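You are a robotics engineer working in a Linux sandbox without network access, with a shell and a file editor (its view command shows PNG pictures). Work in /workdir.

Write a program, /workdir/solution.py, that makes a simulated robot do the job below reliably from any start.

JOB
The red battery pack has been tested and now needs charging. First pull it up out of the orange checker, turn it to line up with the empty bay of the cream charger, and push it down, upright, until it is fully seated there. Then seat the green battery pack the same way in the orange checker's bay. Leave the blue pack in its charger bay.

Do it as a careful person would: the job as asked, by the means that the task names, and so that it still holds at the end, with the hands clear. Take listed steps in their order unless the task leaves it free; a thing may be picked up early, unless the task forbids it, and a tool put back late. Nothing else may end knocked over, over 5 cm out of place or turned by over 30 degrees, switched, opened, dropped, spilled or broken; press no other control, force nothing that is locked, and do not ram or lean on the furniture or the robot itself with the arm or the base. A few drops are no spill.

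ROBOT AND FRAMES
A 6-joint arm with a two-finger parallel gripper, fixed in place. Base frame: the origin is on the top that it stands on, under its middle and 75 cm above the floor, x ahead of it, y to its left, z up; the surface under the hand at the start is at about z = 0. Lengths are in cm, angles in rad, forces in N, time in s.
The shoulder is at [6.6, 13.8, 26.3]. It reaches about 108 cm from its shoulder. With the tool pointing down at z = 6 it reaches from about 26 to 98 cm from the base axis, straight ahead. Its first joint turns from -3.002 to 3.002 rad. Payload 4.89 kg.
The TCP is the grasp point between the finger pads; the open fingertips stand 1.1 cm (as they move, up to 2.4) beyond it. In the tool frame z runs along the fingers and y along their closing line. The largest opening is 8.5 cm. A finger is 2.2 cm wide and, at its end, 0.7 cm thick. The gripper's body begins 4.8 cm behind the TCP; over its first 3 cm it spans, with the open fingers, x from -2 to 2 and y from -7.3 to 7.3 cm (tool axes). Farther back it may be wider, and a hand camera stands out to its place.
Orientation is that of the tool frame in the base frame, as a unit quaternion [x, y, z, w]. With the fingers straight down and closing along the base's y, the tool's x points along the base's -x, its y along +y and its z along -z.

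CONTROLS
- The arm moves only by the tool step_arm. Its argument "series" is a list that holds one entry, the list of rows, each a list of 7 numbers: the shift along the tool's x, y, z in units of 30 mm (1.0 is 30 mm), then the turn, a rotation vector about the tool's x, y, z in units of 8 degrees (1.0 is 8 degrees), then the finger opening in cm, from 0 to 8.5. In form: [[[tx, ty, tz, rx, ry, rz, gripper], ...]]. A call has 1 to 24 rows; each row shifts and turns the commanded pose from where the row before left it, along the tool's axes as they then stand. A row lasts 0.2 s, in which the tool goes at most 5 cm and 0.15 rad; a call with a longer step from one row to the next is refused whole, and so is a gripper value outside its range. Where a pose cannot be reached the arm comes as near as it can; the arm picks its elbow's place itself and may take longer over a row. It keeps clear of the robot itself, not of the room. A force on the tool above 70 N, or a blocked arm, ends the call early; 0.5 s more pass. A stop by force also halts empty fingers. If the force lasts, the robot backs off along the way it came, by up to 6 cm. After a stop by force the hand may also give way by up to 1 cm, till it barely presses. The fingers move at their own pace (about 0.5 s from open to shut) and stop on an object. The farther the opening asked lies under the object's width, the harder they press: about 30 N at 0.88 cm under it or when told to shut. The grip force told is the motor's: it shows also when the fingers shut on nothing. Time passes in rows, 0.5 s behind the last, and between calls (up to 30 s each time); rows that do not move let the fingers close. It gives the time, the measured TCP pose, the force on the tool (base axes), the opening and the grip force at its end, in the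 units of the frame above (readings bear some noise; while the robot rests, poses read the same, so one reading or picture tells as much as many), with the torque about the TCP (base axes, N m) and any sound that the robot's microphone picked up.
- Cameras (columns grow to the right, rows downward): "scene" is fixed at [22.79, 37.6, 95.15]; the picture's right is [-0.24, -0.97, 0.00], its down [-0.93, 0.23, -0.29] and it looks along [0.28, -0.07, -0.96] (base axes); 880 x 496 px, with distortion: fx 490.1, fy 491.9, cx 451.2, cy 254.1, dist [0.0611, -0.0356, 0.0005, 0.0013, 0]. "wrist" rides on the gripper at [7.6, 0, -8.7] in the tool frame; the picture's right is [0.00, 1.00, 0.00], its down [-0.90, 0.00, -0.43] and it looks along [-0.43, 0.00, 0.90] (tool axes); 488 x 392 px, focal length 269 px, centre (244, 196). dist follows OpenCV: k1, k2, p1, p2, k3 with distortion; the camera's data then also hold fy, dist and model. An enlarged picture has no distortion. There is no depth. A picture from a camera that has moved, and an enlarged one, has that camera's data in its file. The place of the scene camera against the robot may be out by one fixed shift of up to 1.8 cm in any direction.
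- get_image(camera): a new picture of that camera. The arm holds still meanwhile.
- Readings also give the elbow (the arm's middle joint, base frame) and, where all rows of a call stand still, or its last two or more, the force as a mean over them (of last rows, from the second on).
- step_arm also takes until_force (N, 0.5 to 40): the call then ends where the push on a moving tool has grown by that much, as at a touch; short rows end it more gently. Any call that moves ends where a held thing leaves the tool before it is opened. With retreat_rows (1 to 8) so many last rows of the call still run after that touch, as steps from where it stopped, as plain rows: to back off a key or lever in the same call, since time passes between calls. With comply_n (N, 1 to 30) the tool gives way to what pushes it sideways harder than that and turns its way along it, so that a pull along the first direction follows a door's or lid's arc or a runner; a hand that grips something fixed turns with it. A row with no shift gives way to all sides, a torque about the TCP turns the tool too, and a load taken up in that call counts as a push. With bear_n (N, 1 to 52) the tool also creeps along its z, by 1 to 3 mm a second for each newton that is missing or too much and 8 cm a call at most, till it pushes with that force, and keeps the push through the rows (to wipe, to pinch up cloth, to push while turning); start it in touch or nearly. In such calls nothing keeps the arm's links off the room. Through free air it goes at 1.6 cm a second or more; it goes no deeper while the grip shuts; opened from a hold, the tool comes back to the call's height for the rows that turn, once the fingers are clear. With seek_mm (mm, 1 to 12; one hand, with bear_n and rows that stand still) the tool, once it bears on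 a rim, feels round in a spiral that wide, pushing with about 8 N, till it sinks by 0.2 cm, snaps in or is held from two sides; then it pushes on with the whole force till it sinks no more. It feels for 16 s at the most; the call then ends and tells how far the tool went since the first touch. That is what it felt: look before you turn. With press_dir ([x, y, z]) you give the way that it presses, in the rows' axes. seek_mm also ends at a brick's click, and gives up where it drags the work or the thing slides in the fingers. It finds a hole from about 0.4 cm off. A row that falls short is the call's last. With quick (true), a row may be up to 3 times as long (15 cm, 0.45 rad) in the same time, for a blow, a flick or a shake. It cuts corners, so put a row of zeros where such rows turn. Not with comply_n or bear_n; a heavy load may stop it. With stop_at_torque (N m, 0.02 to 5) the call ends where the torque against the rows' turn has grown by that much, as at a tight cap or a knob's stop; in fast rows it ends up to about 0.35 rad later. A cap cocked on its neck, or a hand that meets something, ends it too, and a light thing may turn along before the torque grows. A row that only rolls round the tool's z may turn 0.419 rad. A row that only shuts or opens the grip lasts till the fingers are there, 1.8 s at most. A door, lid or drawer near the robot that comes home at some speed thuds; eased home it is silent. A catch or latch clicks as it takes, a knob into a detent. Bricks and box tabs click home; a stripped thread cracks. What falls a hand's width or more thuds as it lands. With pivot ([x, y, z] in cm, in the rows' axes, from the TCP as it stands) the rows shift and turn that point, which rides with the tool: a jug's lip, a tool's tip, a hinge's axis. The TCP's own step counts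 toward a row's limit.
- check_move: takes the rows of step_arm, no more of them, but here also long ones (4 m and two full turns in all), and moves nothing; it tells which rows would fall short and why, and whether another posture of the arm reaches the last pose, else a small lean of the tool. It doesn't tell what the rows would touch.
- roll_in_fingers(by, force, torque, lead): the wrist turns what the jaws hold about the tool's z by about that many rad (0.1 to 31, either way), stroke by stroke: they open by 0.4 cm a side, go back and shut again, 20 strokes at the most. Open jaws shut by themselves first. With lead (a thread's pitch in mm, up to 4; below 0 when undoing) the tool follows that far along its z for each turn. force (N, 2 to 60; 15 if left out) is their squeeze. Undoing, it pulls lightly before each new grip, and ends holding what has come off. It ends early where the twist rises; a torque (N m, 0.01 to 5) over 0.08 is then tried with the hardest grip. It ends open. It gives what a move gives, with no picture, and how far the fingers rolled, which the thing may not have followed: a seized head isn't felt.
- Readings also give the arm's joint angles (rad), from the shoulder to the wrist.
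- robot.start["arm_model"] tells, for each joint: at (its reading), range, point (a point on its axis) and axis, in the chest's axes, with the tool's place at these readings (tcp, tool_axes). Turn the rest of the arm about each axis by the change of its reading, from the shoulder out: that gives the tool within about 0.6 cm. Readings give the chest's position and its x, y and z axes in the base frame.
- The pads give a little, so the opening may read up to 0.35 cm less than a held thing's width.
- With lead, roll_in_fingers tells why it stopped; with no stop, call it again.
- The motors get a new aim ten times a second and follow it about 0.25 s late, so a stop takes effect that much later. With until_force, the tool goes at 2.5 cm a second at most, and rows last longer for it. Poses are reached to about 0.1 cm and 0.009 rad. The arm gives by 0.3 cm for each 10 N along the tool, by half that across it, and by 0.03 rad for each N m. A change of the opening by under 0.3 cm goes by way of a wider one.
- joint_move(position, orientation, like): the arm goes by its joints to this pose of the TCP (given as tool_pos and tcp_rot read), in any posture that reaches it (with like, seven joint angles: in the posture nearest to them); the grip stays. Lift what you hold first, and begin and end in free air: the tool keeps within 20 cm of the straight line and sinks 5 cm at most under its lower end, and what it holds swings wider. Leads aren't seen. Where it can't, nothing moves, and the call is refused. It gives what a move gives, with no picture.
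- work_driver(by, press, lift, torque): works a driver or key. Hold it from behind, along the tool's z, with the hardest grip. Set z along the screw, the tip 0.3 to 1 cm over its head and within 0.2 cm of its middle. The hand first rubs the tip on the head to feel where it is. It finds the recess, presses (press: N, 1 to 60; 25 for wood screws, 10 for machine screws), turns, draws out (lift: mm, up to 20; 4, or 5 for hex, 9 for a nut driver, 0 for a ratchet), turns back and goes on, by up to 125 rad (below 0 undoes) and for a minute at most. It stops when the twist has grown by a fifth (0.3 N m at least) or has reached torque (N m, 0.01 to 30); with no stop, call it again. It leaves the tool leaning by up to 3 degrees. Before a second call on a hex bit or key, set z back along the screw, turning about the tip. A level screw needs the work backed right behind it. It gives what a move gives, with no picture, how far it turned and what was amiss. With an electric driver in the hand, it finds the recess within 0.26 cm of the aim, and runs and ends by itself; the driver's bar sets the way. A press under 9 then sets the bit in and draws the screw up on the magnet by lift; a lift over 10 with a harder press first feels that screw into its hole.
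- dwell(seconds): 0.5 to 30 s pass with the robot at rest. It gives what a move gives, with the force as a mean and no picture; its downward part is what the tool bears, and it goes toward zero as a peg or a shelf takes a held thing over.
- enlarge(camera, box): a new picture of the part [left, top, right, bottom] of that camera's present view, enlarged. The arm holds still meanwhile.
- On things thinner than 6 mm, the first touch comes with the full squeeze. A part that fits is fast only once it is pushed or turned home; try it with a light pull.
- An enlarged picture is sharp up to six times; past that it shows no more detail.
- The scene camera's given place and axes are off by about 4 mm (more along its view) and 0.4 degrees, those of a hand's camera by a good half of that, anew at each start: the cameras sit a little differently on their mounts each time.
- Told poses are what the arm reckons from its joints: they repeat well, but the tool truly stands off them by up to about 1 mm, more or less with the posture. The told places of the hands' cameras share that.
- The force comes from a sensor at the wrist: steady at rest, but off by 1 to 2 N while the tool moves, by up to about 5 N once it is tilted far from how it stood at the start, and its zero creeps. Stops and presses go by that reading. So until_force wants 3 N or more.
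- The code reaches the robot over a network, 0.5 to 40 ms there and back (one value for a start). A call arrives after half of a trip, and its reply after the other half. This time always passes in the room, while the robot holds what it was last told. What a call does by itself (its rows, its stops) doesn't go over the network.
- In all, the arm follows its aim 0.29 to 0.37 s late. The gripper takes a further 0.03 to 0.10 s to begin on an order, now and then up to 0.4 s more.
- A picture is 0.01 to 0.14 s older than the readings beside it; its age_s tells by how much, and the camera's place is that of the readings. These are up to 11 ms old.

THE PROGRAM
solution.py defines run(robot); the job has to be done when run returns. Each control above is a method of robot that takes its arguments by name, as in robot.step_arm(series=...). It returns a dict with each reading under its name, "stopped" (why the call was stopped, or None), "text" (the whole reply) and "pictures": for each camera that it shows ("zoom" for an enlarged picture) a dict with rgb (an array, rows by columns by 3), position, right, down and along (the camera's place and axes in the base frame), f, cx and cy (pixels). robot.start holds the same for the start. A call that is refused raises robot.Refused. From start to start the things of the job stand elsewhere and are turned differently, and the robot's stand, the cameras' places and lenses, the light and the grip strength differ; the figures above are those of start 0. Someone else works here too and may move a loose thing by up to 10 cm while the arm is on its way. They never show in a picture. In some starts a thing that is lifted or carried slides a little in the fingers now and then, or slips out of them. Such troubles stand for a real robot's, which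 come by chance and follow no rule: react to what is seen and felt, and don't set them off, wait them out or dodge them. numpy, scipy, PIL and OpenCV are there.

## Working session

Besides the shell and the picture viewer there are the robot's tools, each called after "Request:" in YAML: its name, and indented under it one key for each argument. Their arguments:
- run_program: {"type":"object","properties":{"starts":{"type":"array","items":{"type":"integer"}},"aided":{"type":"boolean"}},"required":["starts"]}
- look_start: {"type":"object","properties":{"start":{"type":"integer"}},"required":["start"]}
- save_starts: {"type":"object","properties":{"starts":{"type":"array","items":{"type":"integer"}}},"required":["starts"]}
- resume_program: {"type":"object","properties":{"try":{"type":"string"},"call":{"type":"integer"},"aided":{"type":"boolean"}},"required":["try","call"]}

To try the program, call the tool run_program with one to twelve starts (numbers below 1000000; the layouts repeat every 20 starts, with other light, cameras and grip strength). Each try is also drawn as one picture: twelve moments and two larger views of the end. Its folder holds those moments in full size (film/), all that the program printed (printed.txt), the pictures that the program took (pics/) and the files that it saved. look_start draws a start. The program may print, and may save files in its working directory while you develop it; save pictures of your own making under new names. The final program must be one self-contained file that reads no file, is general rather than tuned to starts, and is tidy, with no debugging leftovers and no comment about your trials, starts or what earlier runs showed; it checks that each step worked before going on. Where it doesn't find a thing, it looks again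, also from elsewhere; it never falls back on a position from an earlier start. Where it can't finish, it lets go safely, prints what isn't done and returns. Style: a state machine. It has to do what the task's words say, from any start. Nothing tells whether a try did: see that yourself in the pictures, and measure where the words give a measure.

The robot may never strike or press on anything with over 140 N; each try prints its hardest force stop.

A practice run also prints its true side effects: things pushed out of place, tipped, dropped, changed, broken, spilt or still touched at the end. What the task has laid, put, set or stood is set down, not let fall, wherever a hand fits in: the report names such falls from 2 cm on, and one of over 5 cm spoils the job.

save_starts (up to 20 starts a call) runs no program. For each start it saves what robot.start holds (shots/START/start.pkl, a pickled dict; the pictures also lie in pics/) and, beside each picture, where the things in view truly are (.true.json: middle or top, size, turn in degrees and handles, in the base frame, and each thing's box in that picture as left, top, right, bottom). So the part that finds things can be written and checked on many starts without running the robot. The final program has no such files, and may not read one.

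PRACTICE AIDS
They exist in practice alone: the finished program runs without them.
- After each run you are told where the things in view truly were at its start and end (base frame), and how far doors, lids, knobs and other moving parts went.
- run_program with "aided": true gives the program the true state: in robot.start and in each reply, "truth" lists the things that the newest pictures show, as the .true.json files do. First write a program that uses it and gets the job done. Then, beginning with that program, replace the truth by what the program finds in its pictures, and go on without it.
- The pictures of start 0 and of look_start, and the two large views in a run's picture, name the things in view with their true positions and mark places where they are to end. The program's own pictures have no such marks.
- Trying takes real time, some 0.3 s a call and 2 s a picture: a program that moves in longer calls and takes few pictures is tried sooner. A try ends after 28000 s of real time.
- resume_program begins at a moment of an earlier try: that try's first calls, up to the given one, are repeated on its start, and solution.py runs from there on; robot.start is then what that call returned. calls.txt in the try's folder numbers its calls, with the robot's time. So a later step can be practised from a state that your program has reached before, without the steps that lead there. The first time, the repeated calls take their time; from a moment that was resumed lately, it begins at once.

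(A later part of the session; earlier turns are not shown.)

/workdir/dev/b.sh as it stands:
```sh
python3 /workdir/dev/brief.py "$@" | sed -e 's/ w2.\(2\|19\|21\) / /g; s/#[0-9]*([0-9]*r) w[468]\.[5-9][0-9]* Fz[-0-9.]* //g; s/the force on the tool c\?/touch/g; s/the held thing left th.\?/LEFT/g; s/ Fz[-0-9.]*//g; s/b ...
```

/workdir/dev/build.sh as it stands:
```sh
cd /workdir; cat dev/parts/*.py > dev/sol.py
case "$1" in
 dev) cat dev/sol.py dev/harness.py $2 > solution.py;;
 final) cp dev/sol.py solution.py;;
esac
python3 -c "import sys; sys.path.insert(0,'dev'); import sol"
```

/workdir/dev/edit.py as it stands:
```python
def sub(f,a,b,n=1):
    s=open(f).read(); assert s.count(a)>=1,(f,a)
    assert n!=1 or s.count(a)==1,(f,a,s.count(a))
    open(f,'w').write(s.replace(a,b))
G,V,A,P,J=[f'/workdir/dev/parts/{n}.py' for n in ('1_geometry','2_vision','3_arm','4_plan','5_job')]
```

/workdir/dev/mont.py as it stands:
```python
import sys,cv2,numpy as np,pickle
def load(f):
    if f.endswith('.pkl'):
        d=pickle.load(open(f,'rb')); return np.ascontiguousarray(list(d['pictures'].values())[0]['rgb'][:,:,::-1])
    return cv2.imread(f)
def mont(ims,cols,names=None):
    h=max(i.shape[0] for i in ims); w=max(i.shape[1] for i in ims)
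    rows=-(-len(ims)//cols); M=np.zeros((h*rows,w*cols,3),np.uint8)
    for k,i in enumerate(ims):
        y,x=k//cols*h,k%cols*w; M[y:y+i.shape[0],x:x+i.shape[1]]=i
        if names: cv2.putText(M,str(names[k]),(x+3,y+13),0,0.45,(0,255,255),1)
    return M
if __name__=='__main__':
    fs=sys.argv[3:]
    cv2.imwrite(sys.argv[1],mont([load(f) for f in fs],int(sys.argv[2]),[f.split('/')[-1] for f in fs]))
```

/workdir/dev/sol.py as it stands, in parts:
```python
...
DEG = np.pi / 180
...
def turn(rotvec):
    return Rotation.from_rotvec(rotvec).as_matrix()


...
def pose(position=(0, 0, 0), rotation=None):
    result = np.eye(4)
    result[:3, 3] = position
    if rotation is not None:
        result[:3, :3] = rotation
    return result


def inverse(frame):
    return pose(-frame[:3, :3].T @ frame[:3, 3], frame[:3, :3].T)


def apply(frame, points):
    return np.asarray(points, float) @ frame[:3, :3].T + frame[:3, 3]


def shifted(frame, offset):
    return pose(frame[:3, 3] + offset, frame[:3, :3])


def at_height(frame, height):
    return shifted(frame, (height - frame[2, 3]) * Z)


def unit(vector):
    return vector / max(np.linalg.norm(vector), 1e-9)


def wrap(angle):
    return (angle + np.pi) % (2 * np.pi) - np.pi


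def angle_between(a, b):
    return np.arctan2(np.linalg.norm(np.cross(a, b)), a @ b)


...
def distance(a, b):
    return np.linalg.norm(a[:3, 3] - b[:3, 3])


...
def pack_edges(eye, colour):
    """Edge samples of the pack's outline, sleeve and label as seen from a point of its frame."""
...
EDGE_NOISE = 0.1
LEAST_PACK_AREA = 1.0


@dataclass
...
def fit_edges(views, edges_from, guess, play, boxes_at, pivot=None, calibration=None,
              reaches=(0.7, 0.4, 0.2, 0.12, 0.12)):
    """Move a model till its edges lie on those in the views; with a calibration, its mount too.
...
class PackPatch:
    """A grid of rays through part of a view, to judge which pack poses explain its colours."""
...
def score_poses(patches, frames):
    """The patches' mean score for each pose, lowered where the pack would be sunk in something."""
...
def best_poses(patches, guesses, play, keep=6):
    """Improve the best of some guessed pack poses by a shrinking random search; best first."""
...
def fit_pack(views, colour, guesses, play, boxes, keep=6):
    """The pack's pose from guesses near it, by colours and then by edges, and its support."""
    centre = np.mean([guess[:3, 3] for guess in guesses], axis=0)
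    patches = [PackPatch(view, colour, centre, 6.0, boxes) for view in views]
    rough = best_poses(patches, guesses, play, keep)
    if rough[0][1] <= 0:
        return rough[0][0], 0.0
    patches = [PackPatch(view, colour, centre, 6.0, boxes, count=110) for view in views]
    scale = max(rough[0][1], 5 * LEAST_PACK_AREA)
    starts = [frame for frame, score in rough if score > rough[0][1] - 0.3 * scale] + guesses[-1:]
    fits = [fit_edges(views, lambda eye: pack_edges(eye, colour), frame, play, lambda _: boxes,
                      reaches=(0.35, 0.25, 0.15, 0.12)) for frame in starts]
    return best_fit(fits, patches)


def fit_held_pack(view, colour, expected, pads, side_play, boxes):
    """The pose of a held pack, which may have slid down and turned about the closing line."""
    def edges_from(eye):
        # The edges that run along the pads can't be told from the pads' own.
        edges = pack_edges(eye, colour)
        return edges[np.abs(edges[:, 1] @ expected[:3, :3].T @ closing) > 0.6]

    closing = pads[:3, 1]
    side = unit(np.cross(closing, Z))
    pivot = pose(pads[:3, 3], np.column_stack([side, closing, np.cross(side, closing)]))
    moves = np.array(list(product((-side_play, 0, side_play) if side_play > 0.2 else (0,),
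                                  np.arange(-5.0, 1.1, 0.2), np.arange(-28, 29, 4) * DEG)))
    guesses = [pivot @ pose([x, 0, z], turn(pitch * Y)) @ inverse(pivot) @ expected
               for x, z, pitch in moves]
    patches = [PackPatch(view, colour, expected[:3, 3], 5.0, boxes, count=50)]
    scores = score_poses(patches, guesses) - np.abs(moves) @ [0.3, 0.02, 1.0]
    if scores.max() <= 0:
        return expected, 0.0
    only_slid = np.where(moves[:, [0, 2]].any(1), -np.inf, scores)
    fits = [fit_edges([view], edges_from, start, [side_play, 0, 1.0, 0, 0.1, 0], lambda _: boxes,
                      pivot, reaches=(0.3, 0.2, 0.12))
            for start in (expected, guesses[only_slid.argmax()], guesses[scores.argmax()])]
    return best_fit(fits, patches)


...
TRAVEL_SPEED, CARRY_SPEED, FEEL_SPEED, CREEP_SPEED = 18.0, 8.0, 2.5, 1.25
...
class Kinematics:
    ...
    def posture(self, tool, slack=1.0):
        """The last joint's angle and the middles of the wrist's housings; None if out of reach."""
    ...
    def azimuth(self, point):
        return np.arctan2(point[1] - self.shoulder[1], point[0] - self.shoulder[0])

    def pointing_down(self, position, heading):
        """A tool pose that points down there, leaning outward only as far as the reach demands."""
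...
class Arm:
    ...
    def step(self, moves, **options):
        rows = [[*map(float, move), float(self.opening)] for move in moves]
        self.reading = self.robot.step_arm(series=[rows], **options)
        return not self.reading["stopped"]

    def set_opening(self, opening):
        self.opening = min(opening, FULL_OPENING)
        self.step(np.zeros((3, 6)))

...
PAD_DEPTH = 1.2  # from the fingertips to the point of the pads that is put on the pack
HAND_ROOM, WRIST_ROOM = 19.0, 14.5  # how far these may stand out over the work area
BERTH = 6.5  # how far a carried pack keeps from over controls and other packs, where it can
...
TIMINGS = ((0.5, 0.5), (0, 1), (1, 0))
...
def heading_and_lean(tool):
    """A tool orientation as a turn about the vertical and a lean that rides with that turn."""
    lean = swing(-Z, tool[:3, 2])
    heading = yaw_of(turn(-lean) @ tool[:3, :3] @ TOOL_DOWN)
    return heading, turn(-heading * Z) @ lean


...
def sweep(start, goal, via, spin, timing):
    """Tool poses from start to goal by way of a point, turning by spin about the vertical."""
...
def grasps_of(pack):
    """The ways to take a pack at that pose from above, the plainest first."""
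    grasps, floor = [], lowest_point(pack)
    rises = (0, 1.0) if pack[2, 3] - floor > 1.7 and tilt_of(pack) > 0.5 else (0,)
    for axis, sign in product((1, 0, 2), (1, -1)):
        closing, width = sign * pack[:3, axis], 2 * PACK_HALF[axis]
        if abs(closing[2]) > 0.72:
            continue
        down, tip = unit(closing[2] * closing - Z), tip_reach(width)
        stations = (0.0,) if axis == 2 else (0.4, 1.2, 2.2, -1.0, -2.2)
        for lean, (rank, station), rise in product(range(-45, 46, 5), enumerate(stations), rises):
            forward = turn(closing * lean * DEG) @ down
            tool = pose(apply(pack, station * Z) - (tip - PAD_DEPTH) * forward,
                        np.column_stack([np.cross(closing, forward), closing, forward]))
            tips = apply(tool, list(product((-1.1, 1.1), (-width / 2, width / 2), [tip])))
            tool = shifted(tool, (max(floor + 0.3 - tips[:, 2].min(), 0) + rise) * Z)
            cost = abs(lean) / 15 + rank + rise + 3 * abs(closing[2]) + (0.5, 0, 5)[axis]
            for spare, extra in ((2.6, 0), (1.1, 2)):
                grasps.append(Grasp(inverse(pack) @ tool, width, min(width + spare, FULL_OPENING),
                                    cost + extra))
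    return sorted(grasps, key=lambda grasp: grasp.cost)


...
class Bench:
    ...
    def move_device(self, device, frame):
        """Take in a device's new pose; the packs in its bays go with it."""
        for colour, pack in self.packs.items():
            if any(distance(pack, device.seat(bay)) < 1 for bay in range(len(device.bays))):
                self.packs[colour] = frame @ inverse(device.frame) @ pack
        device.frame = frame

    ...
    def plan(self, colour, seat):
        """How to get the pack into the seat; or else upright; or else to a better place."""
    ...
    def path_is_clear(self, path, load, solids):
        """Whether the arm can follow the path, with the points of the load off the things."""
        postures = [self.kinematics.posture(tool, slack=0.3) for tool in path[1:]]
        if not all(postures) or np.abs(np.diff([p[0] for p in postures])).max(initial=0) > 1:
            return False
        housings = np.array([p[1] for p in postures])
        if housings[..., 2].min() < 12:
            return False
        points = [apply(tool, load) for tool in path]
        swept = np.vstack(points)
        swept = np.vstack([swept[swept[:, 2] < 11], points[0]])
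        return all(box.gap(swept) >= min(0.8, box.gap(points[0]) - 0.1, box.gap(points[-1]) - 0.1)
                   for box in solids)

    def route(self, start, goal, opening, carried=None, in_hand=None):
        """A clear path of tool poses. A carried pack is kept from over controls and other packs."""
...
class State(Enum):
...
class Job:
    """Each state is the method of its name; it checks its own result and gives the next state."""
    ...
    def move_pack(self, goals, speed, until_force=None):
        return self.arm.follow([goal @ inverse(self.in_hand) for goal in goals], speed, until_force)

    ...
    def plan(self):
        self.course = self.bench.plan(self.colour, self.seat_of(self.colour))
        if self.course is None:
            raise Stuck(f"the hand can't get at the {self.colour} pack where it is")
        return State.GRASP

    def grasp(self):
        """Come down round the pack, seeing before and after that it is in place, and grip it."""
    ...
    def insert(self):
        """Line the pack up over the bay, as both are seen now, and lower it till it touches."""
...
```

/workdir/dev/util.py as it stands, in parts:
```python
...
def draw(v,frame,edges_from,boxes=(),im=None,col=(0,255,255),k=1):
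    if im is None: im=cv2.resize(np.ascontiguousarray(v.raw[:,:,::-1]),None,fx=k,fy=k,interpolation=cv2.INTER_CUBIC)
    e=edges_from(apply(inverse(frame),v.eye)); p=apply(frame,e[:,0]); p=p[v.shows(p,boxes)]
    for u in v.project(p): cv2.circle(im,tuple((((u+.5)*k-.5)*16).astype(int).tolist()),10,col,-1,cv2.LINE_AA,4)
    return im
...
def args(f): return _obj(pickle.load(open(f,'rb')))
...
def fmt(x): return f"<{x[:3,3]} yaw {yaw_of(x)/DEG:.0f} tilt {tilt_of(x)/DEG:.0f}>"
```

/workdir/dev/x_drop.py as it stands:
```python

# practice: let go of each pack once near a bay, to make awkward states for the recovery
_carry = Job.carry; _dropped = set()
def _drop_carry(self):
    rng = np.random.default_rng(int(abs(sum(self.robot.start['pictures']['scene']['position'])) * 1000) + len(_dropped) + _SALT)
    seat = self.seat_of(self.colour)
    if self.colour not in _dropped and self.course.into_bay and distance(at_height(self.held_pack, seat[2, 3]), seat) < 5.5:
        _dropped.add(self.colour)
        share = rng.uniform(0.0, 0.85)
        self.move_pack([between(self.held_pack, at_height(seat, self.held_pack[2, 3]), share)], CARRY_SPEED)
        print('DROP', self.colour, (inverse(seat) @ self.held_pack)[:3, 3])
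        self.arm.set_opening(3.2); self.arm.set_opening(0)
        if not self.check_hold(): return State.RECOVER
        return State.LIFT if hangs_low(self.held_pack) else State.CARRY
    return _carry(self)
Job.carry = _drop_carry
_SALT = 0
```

```bash
cd /workdir && sh dev/b.sh 012_start9 | tail -7 | cut -c1-1200; sh dev/b.sh 012_start16 | sed 's/ \[[0-9.,-]*,3.6\][-0-9]*\/0//g' | sed -n '5,18p' | cut -c1-330;  sh dev/b.sh 012_start2 | sed 's/ \[[0-9.,-]*,3.6\][-0-9]*\/0//g' | sed -n '6,12p' | cut -c1-330; tail -75 runs/012_start9/log.txt | grep -v fit_device | cut -c1-220
```

```text
LIFT #163(11r) T[10.6,55.8,8.4]67/0 f164[10.7,55.9,8.3]67/0:0.98 
CARRY #165(21r) T[12.0,84.3,8.4]0/0 f166[12.0,84.3,8.4]-0/0:0.98 #167(2r) #168(3r) w3.25 #169(3r) w0.0 |RECOV 
FIND_ T[17.5,84.3,2.0]-180/90 f178[17.6,84.3,2.0]38/90:0.97 |PLAN #178 bay=False w=2.2 open=4.8 slant=65 at=[-1.09 0. 0.91] goal=<[9.57 64.35 3.6] -60/0> |Gok 
LIFT #184(11r) T[17.3,84.3,4.4]-90/90 f185[17.4,84.3,4.5]-57/90:0.98 
LIFT #186(6r) T[17.3,84.4,6.7]-90/90 f187[17.4,84.4,6.7]-124/90:0.98 
CARRY #188(16r) T[9.5,64.3,8.3]-60/0 f189[9.6,64.3,8.3]-60/0:0.94 |SET_D #190(24r) row 22: touch 
FIND_ T[9.5,64.5,3.6]-61/0
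CARRY #35(2r) T[78.9,-9.2,8.5]-95/0 f36[79.0,-9.2,8.4]-95/0:1.00 
CARRY #37(16r) T[83.2,-28.2,8.5]-180/1 f38[83.2,-28.1,8.4]-180/0:1.00 #39(3r) #40(3r) w3.2 #41(3r) T[88.2,-28.3,5.7]180/36 f42[86.1,-28.2,9.4]180/10:0.56 |RECOV #43(24r) row 3: touch 
FIND_ T[88.2,-28.3,5.7]-180/37 f52[88.2,-28.2,5.7]-179/37:0.97 |PLAN #52 bay=False w=2.2 open=4.8 slant=37 at=[0.72 0. 1.36] goal=<[78.18 -22.19 3.6] 180/0> |Gok 
LIFT #59(8r) T[87.6,-28.2,5.6]-179/15 f60[88.2,-28.1,9.3]-179/43:0.75 
CARRY #61(10r) w0.0 |RECOV 
FIND_ T[62.1,5.1,3.6]-93/0 f71[85.6,-25.8,5.2]168/1:0.76 |PLAN #71 BAY slant=0 at=[0. 0. 1.6] goal=<[87.11 -28.11 5.2] -180/0> |Gok 
LIFT #77(8r) T[85.6,-26.0,8.4]168/1 f78[85.5,-25.9,8.4]168/0:0.86 
CARRY #79(3r) T[87.2,-28.2,8.4]180/1 f80[87.2,-28.1,8.4]-180/1:1.00 
INSER 
LIFT #83(2r) f84[87.2,-28.1,8.4]-180/1:1.00 
CARRY #85(3r) T[85.6,-26.0,8.5]169/1 f86[85.6,-25.9,8.4]170/0:0.91 
INSER #88(20r) row 16: touch T[62.1,5.1,3.6]-93/0 f89[85.7,-25.8,5.2]170/0:1.00 |PRESS |CHECK T[62.1,5.1,3.6]-93/0 f100[85.7,-25.8,5.2]169/0:0.88 
FIND_ f106[62.1,5.2,3.5]-92/0:0.99 |PLAN #106 BAY slant=0 at=[-0. 0. 1.6] goal=<[79.21 -7.91 5.2] -90/0> |Gok 
LIFT #112(11r) T[62.1,4.8,6.2]-93/0 f113[62.1,5.0,6.0]-93/1:0.75 
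CARRY #39(16r) T[28.3,83.4,8.3]-90/0 f40[28.2,83.4,8.3]-90/0:1.00 #41(3r) #42(3r) w3.19 #43(3r) w0.0 |RECOV 
FIND_ T[28.2,88.1,5.6]-90/44 f52[28.3,88.1,5.5]-91/44:0.88 |PLAN #52 bay=False w=2.2 open=4.8 slant=49 at=[0.91 0. 1.19] goal=<[16.26 86.1 3.6] -80/0> |GRASP f54[28.2,88.2,5.5]-90/44:1.00 f56[28.6,87.9,5.5]-97/44:0.00 |RECOV 
FIND_ f67[28.2,88.1,5.6]-89/44:0.86 |PLAN #67 bay=False w=2.2 open=4.8 slant=49 at=[0.91 0. 1.18] goal=<[16.23 86.13 3.6] -80/0> |GRASP f70[28.2,88.1,5.6]-89/44:0.99 f72[29.7,88.8,5.6]-94/44:0.00 |RECOV 
FIND_ f83[28.2,88.1,5.6]-89/44:0.90 |PLAN #83 bay=False w=2.2 open=4.8 slant=49 at=[0.91 0. 1.19] goal=<[16.21 86.12 3.6] -80/0> |GRASP |RECOV 
FIND_ f91[28.2,88.1,5.5]-89/44:0.89 |PLAN #91 bay=False w=2.2 open=4.8 slant=49 at=[1.61 -0.01 1.9] goal=<[16.21 86.12 3.6] -80/0> |Gok 
LIFT #97(8r) T[28.2,88.1,8.8]-89/44 f98[28.2,88.1,8.6]-89/45:0.97 
CARRY #99(18r) T[16.3,85.9,8.5]-80/1 f100[16.2,86.0,8.6]-80/1:1.00 |SET_D #101(24r) row 24: touch 
    spot_packs #153 ((<[10.62 55.83  3.6 ] yaw 61 tilt 0>, 13.39)) 0.6s
     step 155 14 t 290.1 [10.13, 49.91, 15.05] F [-0.1, -0.1, 0.0] w 8.52 0.0  
    spot_packs #156 ((<[10.8  55.87  3.6 ] yaw 60 tilt 0>, 11.27)) 0.6s
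    fit_pack #157 (<[10.71 55.93  3.59] yaw 67 tilt 0>, 0.98) 3.0s
PLAN
    plan #157 plan bay=True w=2.2 open=4.8 slant=0 at=[0.  0.  1.6] goal=<[ 8.08 84.31  5.2 ] yaw -0 tilt 0> 0.4s
GRASP
     step 158 4 t 296.6 [10.72, 55.9, 13.01] F [-0.4, -0.8, 0.2] w 4.85 0.0  
    fit_pack #159 (<[10.69 55.89  3.6 ] yaw 67 tilt 0>, 0.98) 0.2s
     step 160 17 t 300.9 [10.63, 55.85, 5.2] F [-0.6, -0.2, 0.2] w 4.85 0.2  
    fit_pack #161 (<[10.68 55.85  3.6 ] yaw 67 tilt 0>, 0.93) 0.2s
     step 162 3 t 302.5 [10.63, 55.84, 5.22] F [-0.3, -0.9, 0.8] w 2.19 24.0  
LIFT
     step 163 11 t 305.3 [10.65, 55.84, 9.97] F [-0.5, -0.7, -1.3] w 2.19 24.1  
        TRUE [([28.3, 92.2, 5.2], -90.0, 0), ([10.6, 55.8, 8.4], 67.0, 0)]
    fit_held_pack #164 (<[10.65 55.85  8.35] yaw 67 tilt 0>, 0.98) 0.3s
CARRY
     step 165 21 t 311.1 [12.0, 84.3, 10.07] F [0.2, -0.4, -0.5] w 2.19 23.9  
        TRUE [([28.3, 92.2, 5.2], -90.0, 0), ([12.0, 84.3, 8.4], 0.0, 0)]
    fit_held_pack #166 (<[11.99 84.31  8.44] yaw -0 tilt 0>, 0.98) 0.3s
     step 167 2 t 312.4 [11.41, 84.36, 10.1] F [-0.1, -0.7, -0.7] w 2.19 23.3  
     step 168 3 t 314.2 [11.41, 84.36, 10.1] F [0.2, -1.0, 0.1] w 3.25 0.1  
     step 169 3 t 315.7 [11.41, 84.36, 10.1] F [-0.1, -0.8, 0.5] w 0.0 17.7  
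RECOVER
     step 170 3 t 317.3 [11.41, 84.35, 10.1] F [-0.3, -0.8, -0.1] w 4.85 0.1  
     step 171 3 t 318.5 [11.42, 84.36, 12.99] F [-0.3, -0.7, -0.3] w 4.85 0.0  
     step 172 3 t 320.1 [11.42, 84.36, 12.99] F [-0.5, -0.9, -0.2] w 8.52 0.1  
FIND_PACK
     step 173 3 t 321.4 [5.41, 84.67, 14.97] F [0.3, -0.8, 0.0] w 8.52 0.1  
        TRUE [([28.3, 92.2, 5.2], -90.0, 0), ([17.5, 84.3, 2.0], -180.0, 90)]
    spot_packs #174 ((<[17.56 84.32  2.  ] yaw 151 tilt 90>, 17.14), (<[16.38 84.36  2.  ] yaw 150 tilt 90>, 7.50)) 1.3s
     step 176 13 t 326.7 [16.71, 78.42, 15.0] F [-0.2, -0.1, 0.0] w 8.52 0.2  
    spot_packs #177 ((<[17.49 84.4   2.  ] yaw -1 tilt 90>, 18.24), (<[24.97 97.09  3.6 ] yaw 74 tilt 90>, 4.73)) 1.2s
    fit_pack #178 (<[17.57 84.35  2.  ] yaw 38 tilt 90>, 0.97) 3.1s
PLAN
    plan #178 plan bay=False w=2.2 open=4.8 slant=65 at=[-1.09  0.    0.91] goal=<[ 9.57 64.35  3.6 ] yaw -60 tilt 0> 1.4s
GRASP
     step 179 15 t 336.2 [18.53, 84.24, 12.97] F [-0.6, 0.2, -0.1] w 4.85 0.1  
    fit_pack #180 (<[17.49 84.33  2.  ] yaw 147 tilt 90>, 0.92) 0.2s
     step 181 22 t 341.4 [18.41, 84.36, 3.16] F [-1.0, 0.3, 0.3] w 4.85 0.1  
    fit_pack #182 (<[17.48 84.35  2.  ] yaw 147 tilt 90>, 0.90) 0.2s
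     step 183 3 t 343.1 [18.42, 84.36, 3.18] F [-1.1, 0.6, -0.1] w 2.19 24.0  
LIFT
     step 184 11 t 345.9 [18.4, 84.32, 7.95] F [-0.6, 0.1, -1.1] w 2.19 23.8  
        TRUE [([28.3, 92.2, 5.2], -90.0, 0), ([17.3, 84.3, 4.4], -90.0, 90)]
    fit_held_pack #185 (<[17.43 84.32  4.51] yaw -57 tilt 90>, 0.98) 0.3s
LIFT
     step 186 6 t 348.0 [18.4, 84.41, 10.18] F [-0.9, -0.1, -0.9] w 2.19 23.7  
        TRUE [([28.3, 92.2, 5.2], -90.0, 0), ([17.3, 84.4, 6.7], -90.0, 90)]
    fit_held_pack #187 (<[17.4  84.41  6.68] yaw -124 tilt 90>, 0.98) 0.3s
CARRY
     step 188 16 t 352.6 [7.8, 67.32, 9.37] F [1.0, -0.3, -1.2] w 2.19 23.8  
        TRUE [([28.3, 92.2, 5.2], -90.0, 0), ([9.5, 64.3, 8.3], -60.0, 0)]
    fit_held_pack #189 (<[ 9.55 64.3   8.27] yaw -60 tilt 0>, 0.94) 0.7s
SET_DOWN
     step 190 24 t 358.2 [7.79, 67.54, 4.72] F [1.3, -1.2, 1.2] w 2.19 23.5 stopped in row 22: the force on the tool changed b 
     step 191 3 t 359.6 [7.79, 67.54, 4.71] F [0.8, -0.6, 0.2] w 4.85 0.1  
     step 192 7 t 361.6 [7.77, 67.51, 12.97] F [0.9, -0.7, -0.4] w 4.85 0.2  
     step 193 3 t 363.0 [7.77, 67.51, 12.96] F [1.1, -0.4, 0.0] w 8.52 0.1  
FIND_PACK
        TRUE [([28.3, 92.2, 5.2], -90.0, 0), ([9.5, 64.5, 3.6], -61.0, 0)]
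    spot_packs #194 ((<[25.54 25.67  1.1 ] yaw -96 tilt 90>, 24.56), (<[23.54 95.91  3.6 ] yaw -91 tilt 90>, 6.67), (<[19.13 85.08  2.  ] yaw 56 tilt 90>, 1.05), (<[-7.12 93.49  2.  ] yaw 26 tilt 90>, -0.11)) 2.4s
    spot_packs #195 ((<[25.53 25.61  1.1 ] yaw -95 tilt 90>, 24.54), (<[22.74 11.35  5.2 ] yaw 145 tilt 0>, 11.42), (<[23.46 95.91  3.6 ] yaw -91 tilt 90>, 6.75), (<[18.63 86.81  2.  ] yaw 103 tilt 90>, 1.31)) 3.0s
```

```bash
cd /workdir && cat > dev/t1.py <<'E'
import sys; sys.path.insert(0,'/workdir/dev')
from util import *
ims=[];names=[]
for r,n in (('008_start1',77),('011_start0',166),('011_start6',162),('012_start2',56),('012_start2',72),('011_start2',56),('011_start2',70)):
    views,col,guesses,play,boxes=args(f'runs/{r}/{n:03d}_fit_pack.pkl')[:5]
    pt=[PackPatch(v,col,guesses[0][:3,3],6.0,boxes) for v in views]
    f,s=fit_edges(views,lambda eye: pack_edges(eye,col),guesses[0],play,lambda _: boxes,reaches=(0.35,0.25,0.15,0.12))
    print(r,n,score_poses(pt,guesses),best_poses(pt,guesses,play)[0][1],fmt(f),distance(f,guesses[0]),s)
    im=draw(views[0],guesses[0],lambda eye: pack_edges(eye,col),boxes); k=330/max(im.shape[:2]); ims.append(cv2.resize(im,None,fx=k,fy=k,interpolation=cv2.INTER_AREA)); names.append(f'{r} {n}')
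a=args('runs/012_start16/060_fit_held_pack.pkl'); p,s=fit_held_pack(*a)
im=draw(a[0],p,lambda eye: pack_edges(eye,'red'),a[5]); k=330/max(im.shape[:2]); ims.append(cv2.resize(im,None,fx=k,fy=k,interpolation=cv2.INTER_AREA)); names.append('held')
pt=[PackPatch(a[0],'red',a[2][:3,3],5.0,a[5],count=50)]
tr=pose([87.6,-28.2,5.6],turn(-179*DEG*Z)@turn(-15*DEG*Y)); print(a[2][:3,2],tr[:3,2],score_poses(pt,[a[2],p,tr]))
cv2.imwrite('dev/a.png',mont(ims,4,names))
b,col,seat=args('runs/012_start9/178_plan.pkl'); pl=b.plan(col,seat); t=at_height(pl.goal@pl.grasp.tool,13); t[:2,3]=[7.77,67.51]; b.packs.pop(col)
print(b.kinematics.posture(t),b.kinematics.posture(t,0.3),heading_and_lean(t))
for br in (0,90,-90):
  g=b.kinematics.pointing_down([9.5,58,15],np.pi/2+br*DEG)
  short = wrap(heading_and_lean(g)[0] - heading_and_lean(t)[0])
  print(br,b.route(t,g,8.5) is not None)
  for spin in (short, short - np.copysign(2 * np.pi, short)):
    for tm in TIMINGS[:1]:
      path=sweep(t,g,(t[:3,3]+g[:3,3])/2,spin,tm)
      print(round(spin,1),tm,[ (lambda q: q and round(float(q[0]),1))(b.kinematics.posture(x,0.3)) for x in path[::3]])
E
python3 dev/t1.py; tail -8 runs/012_start9/calls.txt | cut -c1-300
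```

```text
008_start1 77 [-15.67] -7.821667064319958 <[ 0.74 48.26  1.1 ] yaw -2 tilt 90> 0.05266569918052798 0.16541353383458646
011_start0 166 [-13.4] -8.119353217526902 <[42.24 41.29  1.1 ] yaw 115 tilt 90> 0.120043629451339 0.3592814371257485
011_start6 162 [-10.91] -6.393066465362044 <[75.36 -9.35  1.1 ] yaw 14 tilt 90> 0.16656854878544874 0.19548872180451127
012_start2 56 [-1.27] -0.4060619271491185 <[28.2  88.13  5.53] yaw -90 tilt 44> 0.05553022610134255 1.0
012_start2 72 [-1.29] -0.2099073406093377 <[28.19 88.19  5.56] yaw -89 tilt 44> 0.05347465352591672 1.0
011_start2 56 [-1.35] -0.6571930692215596 <[28.22 88.21  5.56] yaw -90 tilt 43> 0.03382756527066718 0.9305555555555556
011_start2 70 [-1.16] 0.19870026643611183 <[28.18 88.23  5.59] yaw -88 tilt 44> 0.0582459123364239 0.971830985915493
[ 0.6 -0.   0.8] [0.26 0.   0.97] [0.18 0.01 0.97]
None (np.float64(-0.26580614009426573), array([[-3.2 , 86.51, 23.23],
       [-3.43, 81.66, 31.97],
       [ 9.95, 81.01, 31.97]])) (np.float64(2.0943951023931957), array([-0.  ,  1.13,  0.  ]))
0 True
-0.5 (0.5, 0.5) [-0.3, -0.3, -0.4, -0.4, -0.3]
5.8 (0.5, 0.5) [-0.3, -0.5, -0.8, -1.2, -1.7, -2.2, -2.5, -2.9, None, 2.8, 2.5, 2.1, 1.8, 1.5, 1.2, 0.9, 0.7, 0.4, 0.1, -0.2]
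90 True
1.0 (0.5, 0.5) [-0.3, -0.6, -1.0, -1.5, -1.9]
-5.2 (0.5, 0.5) [-0.3, None, -0.1, 0.1, 0.2, 0.4, 0.7, 1.0, 1.3, 1.7, 2.1, 2.4, 2.7, None, -2.9, -2.6, -2.3, -2.0]
-90 True
-2.1 (0.5, 0.5) [-0.3, -0.2, -0.1, 0.1, 0.3, 0.6, 0.9, 1.3]
4.2 (0.5, 0.5) [-0.3, -0.5, -0.8, -1.3, -1.7, -2.2, -2.5, -2.9, None, 2.8, 2.4, 2.1, 1.8, 1.5, 1.3]
188 352.6 s step_arm
189 352.6 s enlarge
190 358.2 s step_arm
191 359.6 s step_arm
192 361.6 s step_arm
193 363.0 s step_arm
194 366.4 s get_image
195 372.7 s get_image
```

View /workdir/dev/a.png

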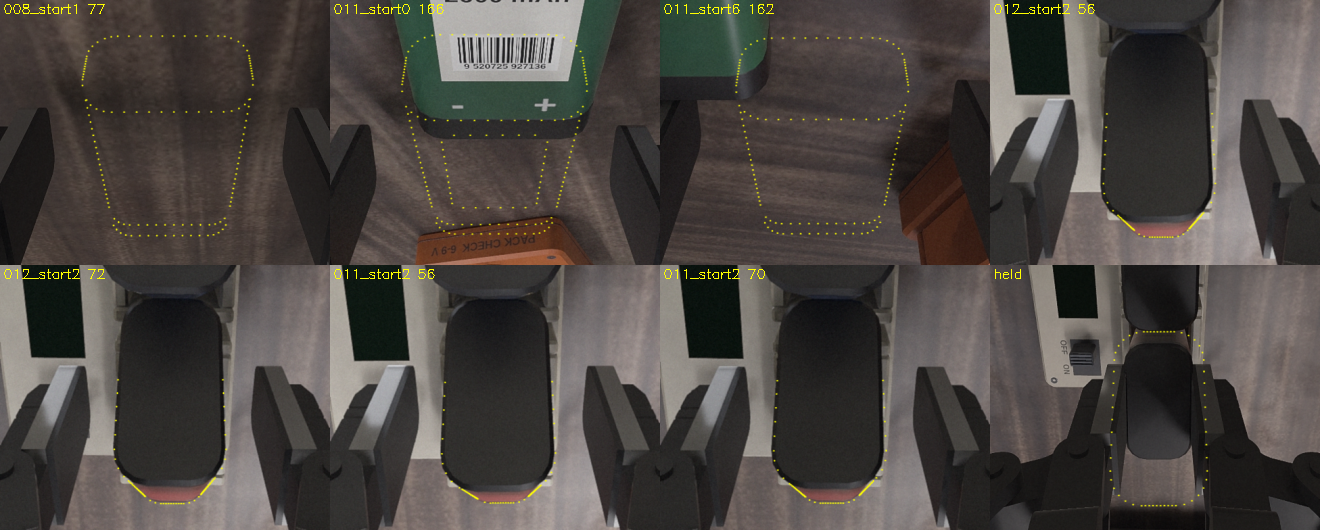

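```bash
cd /workdir && cat > dev/e5.py <<'E'
import sys; sys.path.insert(0,'/workdir/dev')
from edit import *
sub(V,'''    if rough[0][1] <= 0:
''','''    if rough[0][1] < ABSENT_SCORE:
''')
sub(V,'''    if scores.max() <= 0:
''','''    if scores.max() < ABSENT_SCORE:
''')
sub(V,'''LEAST_PACK_AREA = 1.0
''','''LEAST_PACK_AREA = 1.0
ABSENT_SCORE = -2.5  # a pack that shows only its grey head still scores more than this
''')
sub(P,'''        postures = [self.kinematics.posture(tool, slack=0.3) for tool in path[1:]]
''','''        slack = 0.3 if self.kinematics.posture(path[0], slack=0.5) else -0.5
        postures = [self.kinematics.posture(tool, slack) for tool in path[1:]]
''')
sub(P,'''            cost = abs(lean) / 15 + rank + rise + 3 * abs(closing[2]) + (0.5, 0, 5)[axis]
''','''            # A slip is hard to measure where the camera looks along the pack.
            end_on = abs(unit(apply(tool, CAMERA_PLACE) - pack[:3, 3]) @ pack[:3, 2]) > 0.95
            cost = (abs(lean) / 15 + rank + rise + 3 * abs(closing[2]) + (0.5, 0, 5)[axis]
                    + 3 * end_on)
''')
sub(P,'''HAND_ROOM, WRIST_ROOM =''','''CAMERA_PLACE = (7.6, 0, -8.7)  # in the tool frame, roughly
HAND_ROOM, WRIST_ROOM =''')
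E
python3 dev/e5.py; sed -i 's/_SALT = 0/_SALT = 7/' dev/x_drop.py; sh dev/build.sh dev dev/x_drop.py; python3 - <<'E'
import sys; sys.path.insert(0,'/workdir/dev')
from util import *
for f in sorted(glob.glob('runs/010_start13/*_plan.pkl')+glob.glob('runs/012_start2/*_plan.pkl')+glob.glob('runs/012_start16/*_plan.pkl')+glob.glob('runs/012_start12/*_plan.pkl')):
    b,col,seat=args(f); pack=b.packs[col]
    t=time.time(); p=b.plan(col,seat)
    print(f[5:-9],fmt(pack),p and (p.into_bay,float(p.grasp.width),round(p.grasp.slant/DEG),round(angle_between(apply(p.grasp.tool,CAMERA_PLACE),Z)/DEG),fmt(p.goal)),f'{time.time()-t:.1f}s')
E
```

```text
010_start13/036 <[ 8.05 84.16  5.2 ] yaw -0 tilt 0> (True, 2.2, 10, 46, '<[28.25 92.08  5.2 ] yaw -90 tilt 0>') 0.4s
010_start13/056 <[25.47 86.13  3.6 ] yaw -65 tilt 0> (True, 2.2, 10, 46, '<[28.25 92.08  5.2 ] yaw -90 tilt 0>') 0.2s
010_start13/087 <[10.94 60.47  3.6 ] yaw 67 tilt 0> (True, 2.2, 0, 36, '<[ 8.05 84.16  5.2 ] yaw -0 tilt 0>') 0.3s
012_start12/033 <[ 8.01 84.23  5.2 ] yaw 0 tilt 0> (True, 2.2, 10, 46, '<[28.18 92.15  5.2 ] yaw -90 tilt 0>') 0.3s
012_start12/057 <[28.21 93.2   5.89] yaw -91 tilt 33> (False, 2.2, 48, 83, '<[28.21 83.2   3.6 ] yaw -120 tilt 0>') 1.5s
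012_start12/076 <[28.15 83.28  3.6 ] yaw -121 tilt 0> (True, 2.2, 10, 46, '<[28.18 92.15  5.2 ] yaw -90 tilt 0>') 0.2s
012_start12/107 <[ 4.2  59.64  3.6 ] yaw -73 tilt 0> (True, 2.2, 0, 36, '<[ 8.01 84.25  5.2 ] yaw -0 tilt 0>') 0.5s
012_start12/129 <[ 1.01 84.36  2.  ] yaw 81 tilt 90> (False, 2.2, 90, 51, '<[17.01 84.36  2.  ] yaw 11 tilt 90>') 1.2s
012_start12/155 <[17.05 84.5   2.  ] yaw 32 tilt 90> (False, 2.2, 65, 27, '<[ 9.05 64.5   3.6 ] yaw 40 tilt 0>') 1.2s
012_start12/174 <[ 8.91 64.48  3.6 ] yaw 40 tilt 0> (True, 2.2, 0, 36, '<[ 8.01 84.25  5.2 ] yaw -0 tilt 0>') 0.6s
012_start16/027 <[79.2 -7.9  5.2] yaw -90 tilt 0> (True, 2.2, 0, 36, '<[ 87.11 -28.11   5.2 ] yaw -180 tilt 0>') 0.4s
012_start16/052 <[ 88.18 -28.19   5.74] yaw -179 tilt 37> (False, 2.2, 37, 73, '<[ 78.18 -28.19   3.6 ] yaw 160 tilt 0>') 1.0s
012_start16/071 <[ 85.58 -25.81   5.2 ] yaw 168 tilt 0> (True, 2.2, 0, 36, '<[ 87.11 -28.11   5.2 ] yaw -180 tilt 0>') 0.3s
012_start16/106 <[62.1   5.16  3.6 ] yaw -92 tilt 0> (True, 2.2, 0, 36, '<[79.21 -7.91  5.2 ] yaw -90 tilt 0>') 0.3s
012_start16/131 <[79.33 -9.    5.41] yaw -89 tilt 51> (True, 2.2, 31, 67, '<[79.21 -7.91  5.2 ] yaw -90 tilt 0>') 0.4s
012_start2/029 <[ 8.02 79.24  5.2 ] yaw -0 tilt 0> (True, 2.2, 0, 36, '<[28.21 87.17  5.2 ] yaw -90 tilt 0>') 0.3s
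012_start2/052 <[28.26 88.1   5.53] yaw -91 tilt 44> (False, 2.2, 49, 85, '<[28.26 78.1   3.6 ] yaw -120 tilt 0>') 0.9s
012_start2/067 <[28.23 88.13  5.56] yaw -89 tilt 44> (False, 2.2, 49, 85, '<[22.23 78.13  3.6 ] yaw -100 tilt 0>') 1.3s
012_start2/083 <[28.21 88.12  5.6 ] yaw -89 tilt 44> (False, 2.2, 49, 85, '<[28.21 78.12  3.6 ] yaw -120 tilt 0>') 1.5s
012_start2/091 <[28.21 88.12  5.54] yaw -89 tilt 44> (False, 2.2, 49, 82, '<[28.21 78.12  3.6 ] yaw -120 tilt 0>') 1.7s
012_start2/111 <[16.2  85.99  3.6 ] yaw -80 tilt 0> (True, 2.2, 0, 36, '<[28.21 87.17  5.2 ] yaw -90 tilt 0>') 0.3s
012_start2/142 <[10.33 45.45  3.6 ] yaw 133 tilt 0> (True, 2.2, 0, 36, '<[ 8.03 79.27  5.2 ] yaw -0 tilt 0>') 0.5s
012_start2/164 <[ 6.91 79.4   5.44] yaw -0 tilt 69> (False, 2.2, 69, 30, '<[ 6.91 59.4   3.6 ] yaw 40 tilt 0>') 1.0s
012_start2/187 <[ 6.95 59.5   3.6 ] yaw 40 tilt 0> (True, 2.2, 0, 36, '<[ 8.03 79.27  5.2 ] yaw -0 tilt 0>') 0.5s
```

```bash
cd /workdir && cat > dev/x_drop2.py <<'E'

# practice: let go of the red pack once beside the checker's bay, and spoil the believed device poses
_carry = Job.carry; _survey = Job.survey; _check = Job.check_seat; _dropped = set()
def _rng(self, k): return np.random.default_rng(int(abs(sum(self.robot.start['pictures']['scene']['position'])) * 1000) + k)
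def _spoil(self, dev, k):
    r = _rng(self, k); a = self.kinematics.azimuth(dev.frame[:3, 3]) + np.pi + r.uniform(-1.6, 1.6); d = r.uniform(4, 10)
    print('SPOIL', dev.name, d, a)
    self.bench.move_device(dev, shifted(dev.frame, d * np.array([np.cos(a), np.sin(a), 0])))
def _drop_carry(self):
    rng = _rng(self, 1)
    if self.colour == 'red' and not _dropped:
        _dropped.add('red'); bay = self.bench.checker.seat(0)
        d = rng.uniform(1.2, 5.0)
        self.move_pack([self.held_pack @ pose([d, -0.25 * d, 0], turn(-0.07 * d * Z))], CARRY_SPEED)
        print('DROP', self.colour, (inverse(bay) @ self.held_pack)[:3, 3])
        self.arm.set_opening(3.2); self.arm.step(np.zeros((2, 6)))
        return State.RECOVER if not setattr(self, 'in_hand', None) else None
    if self.course.into_bay and self.colour + 'x' not in _dropped:
        _dropped.add(self.colour + 'x'); _spoil(self, self.targets[self.colour], len(_dropped))
    return _carry(self)
Job.carry = _drop_carry
E
sh dev/build.sh dev dev/x_drop2.py
```

```text
(no output)
```

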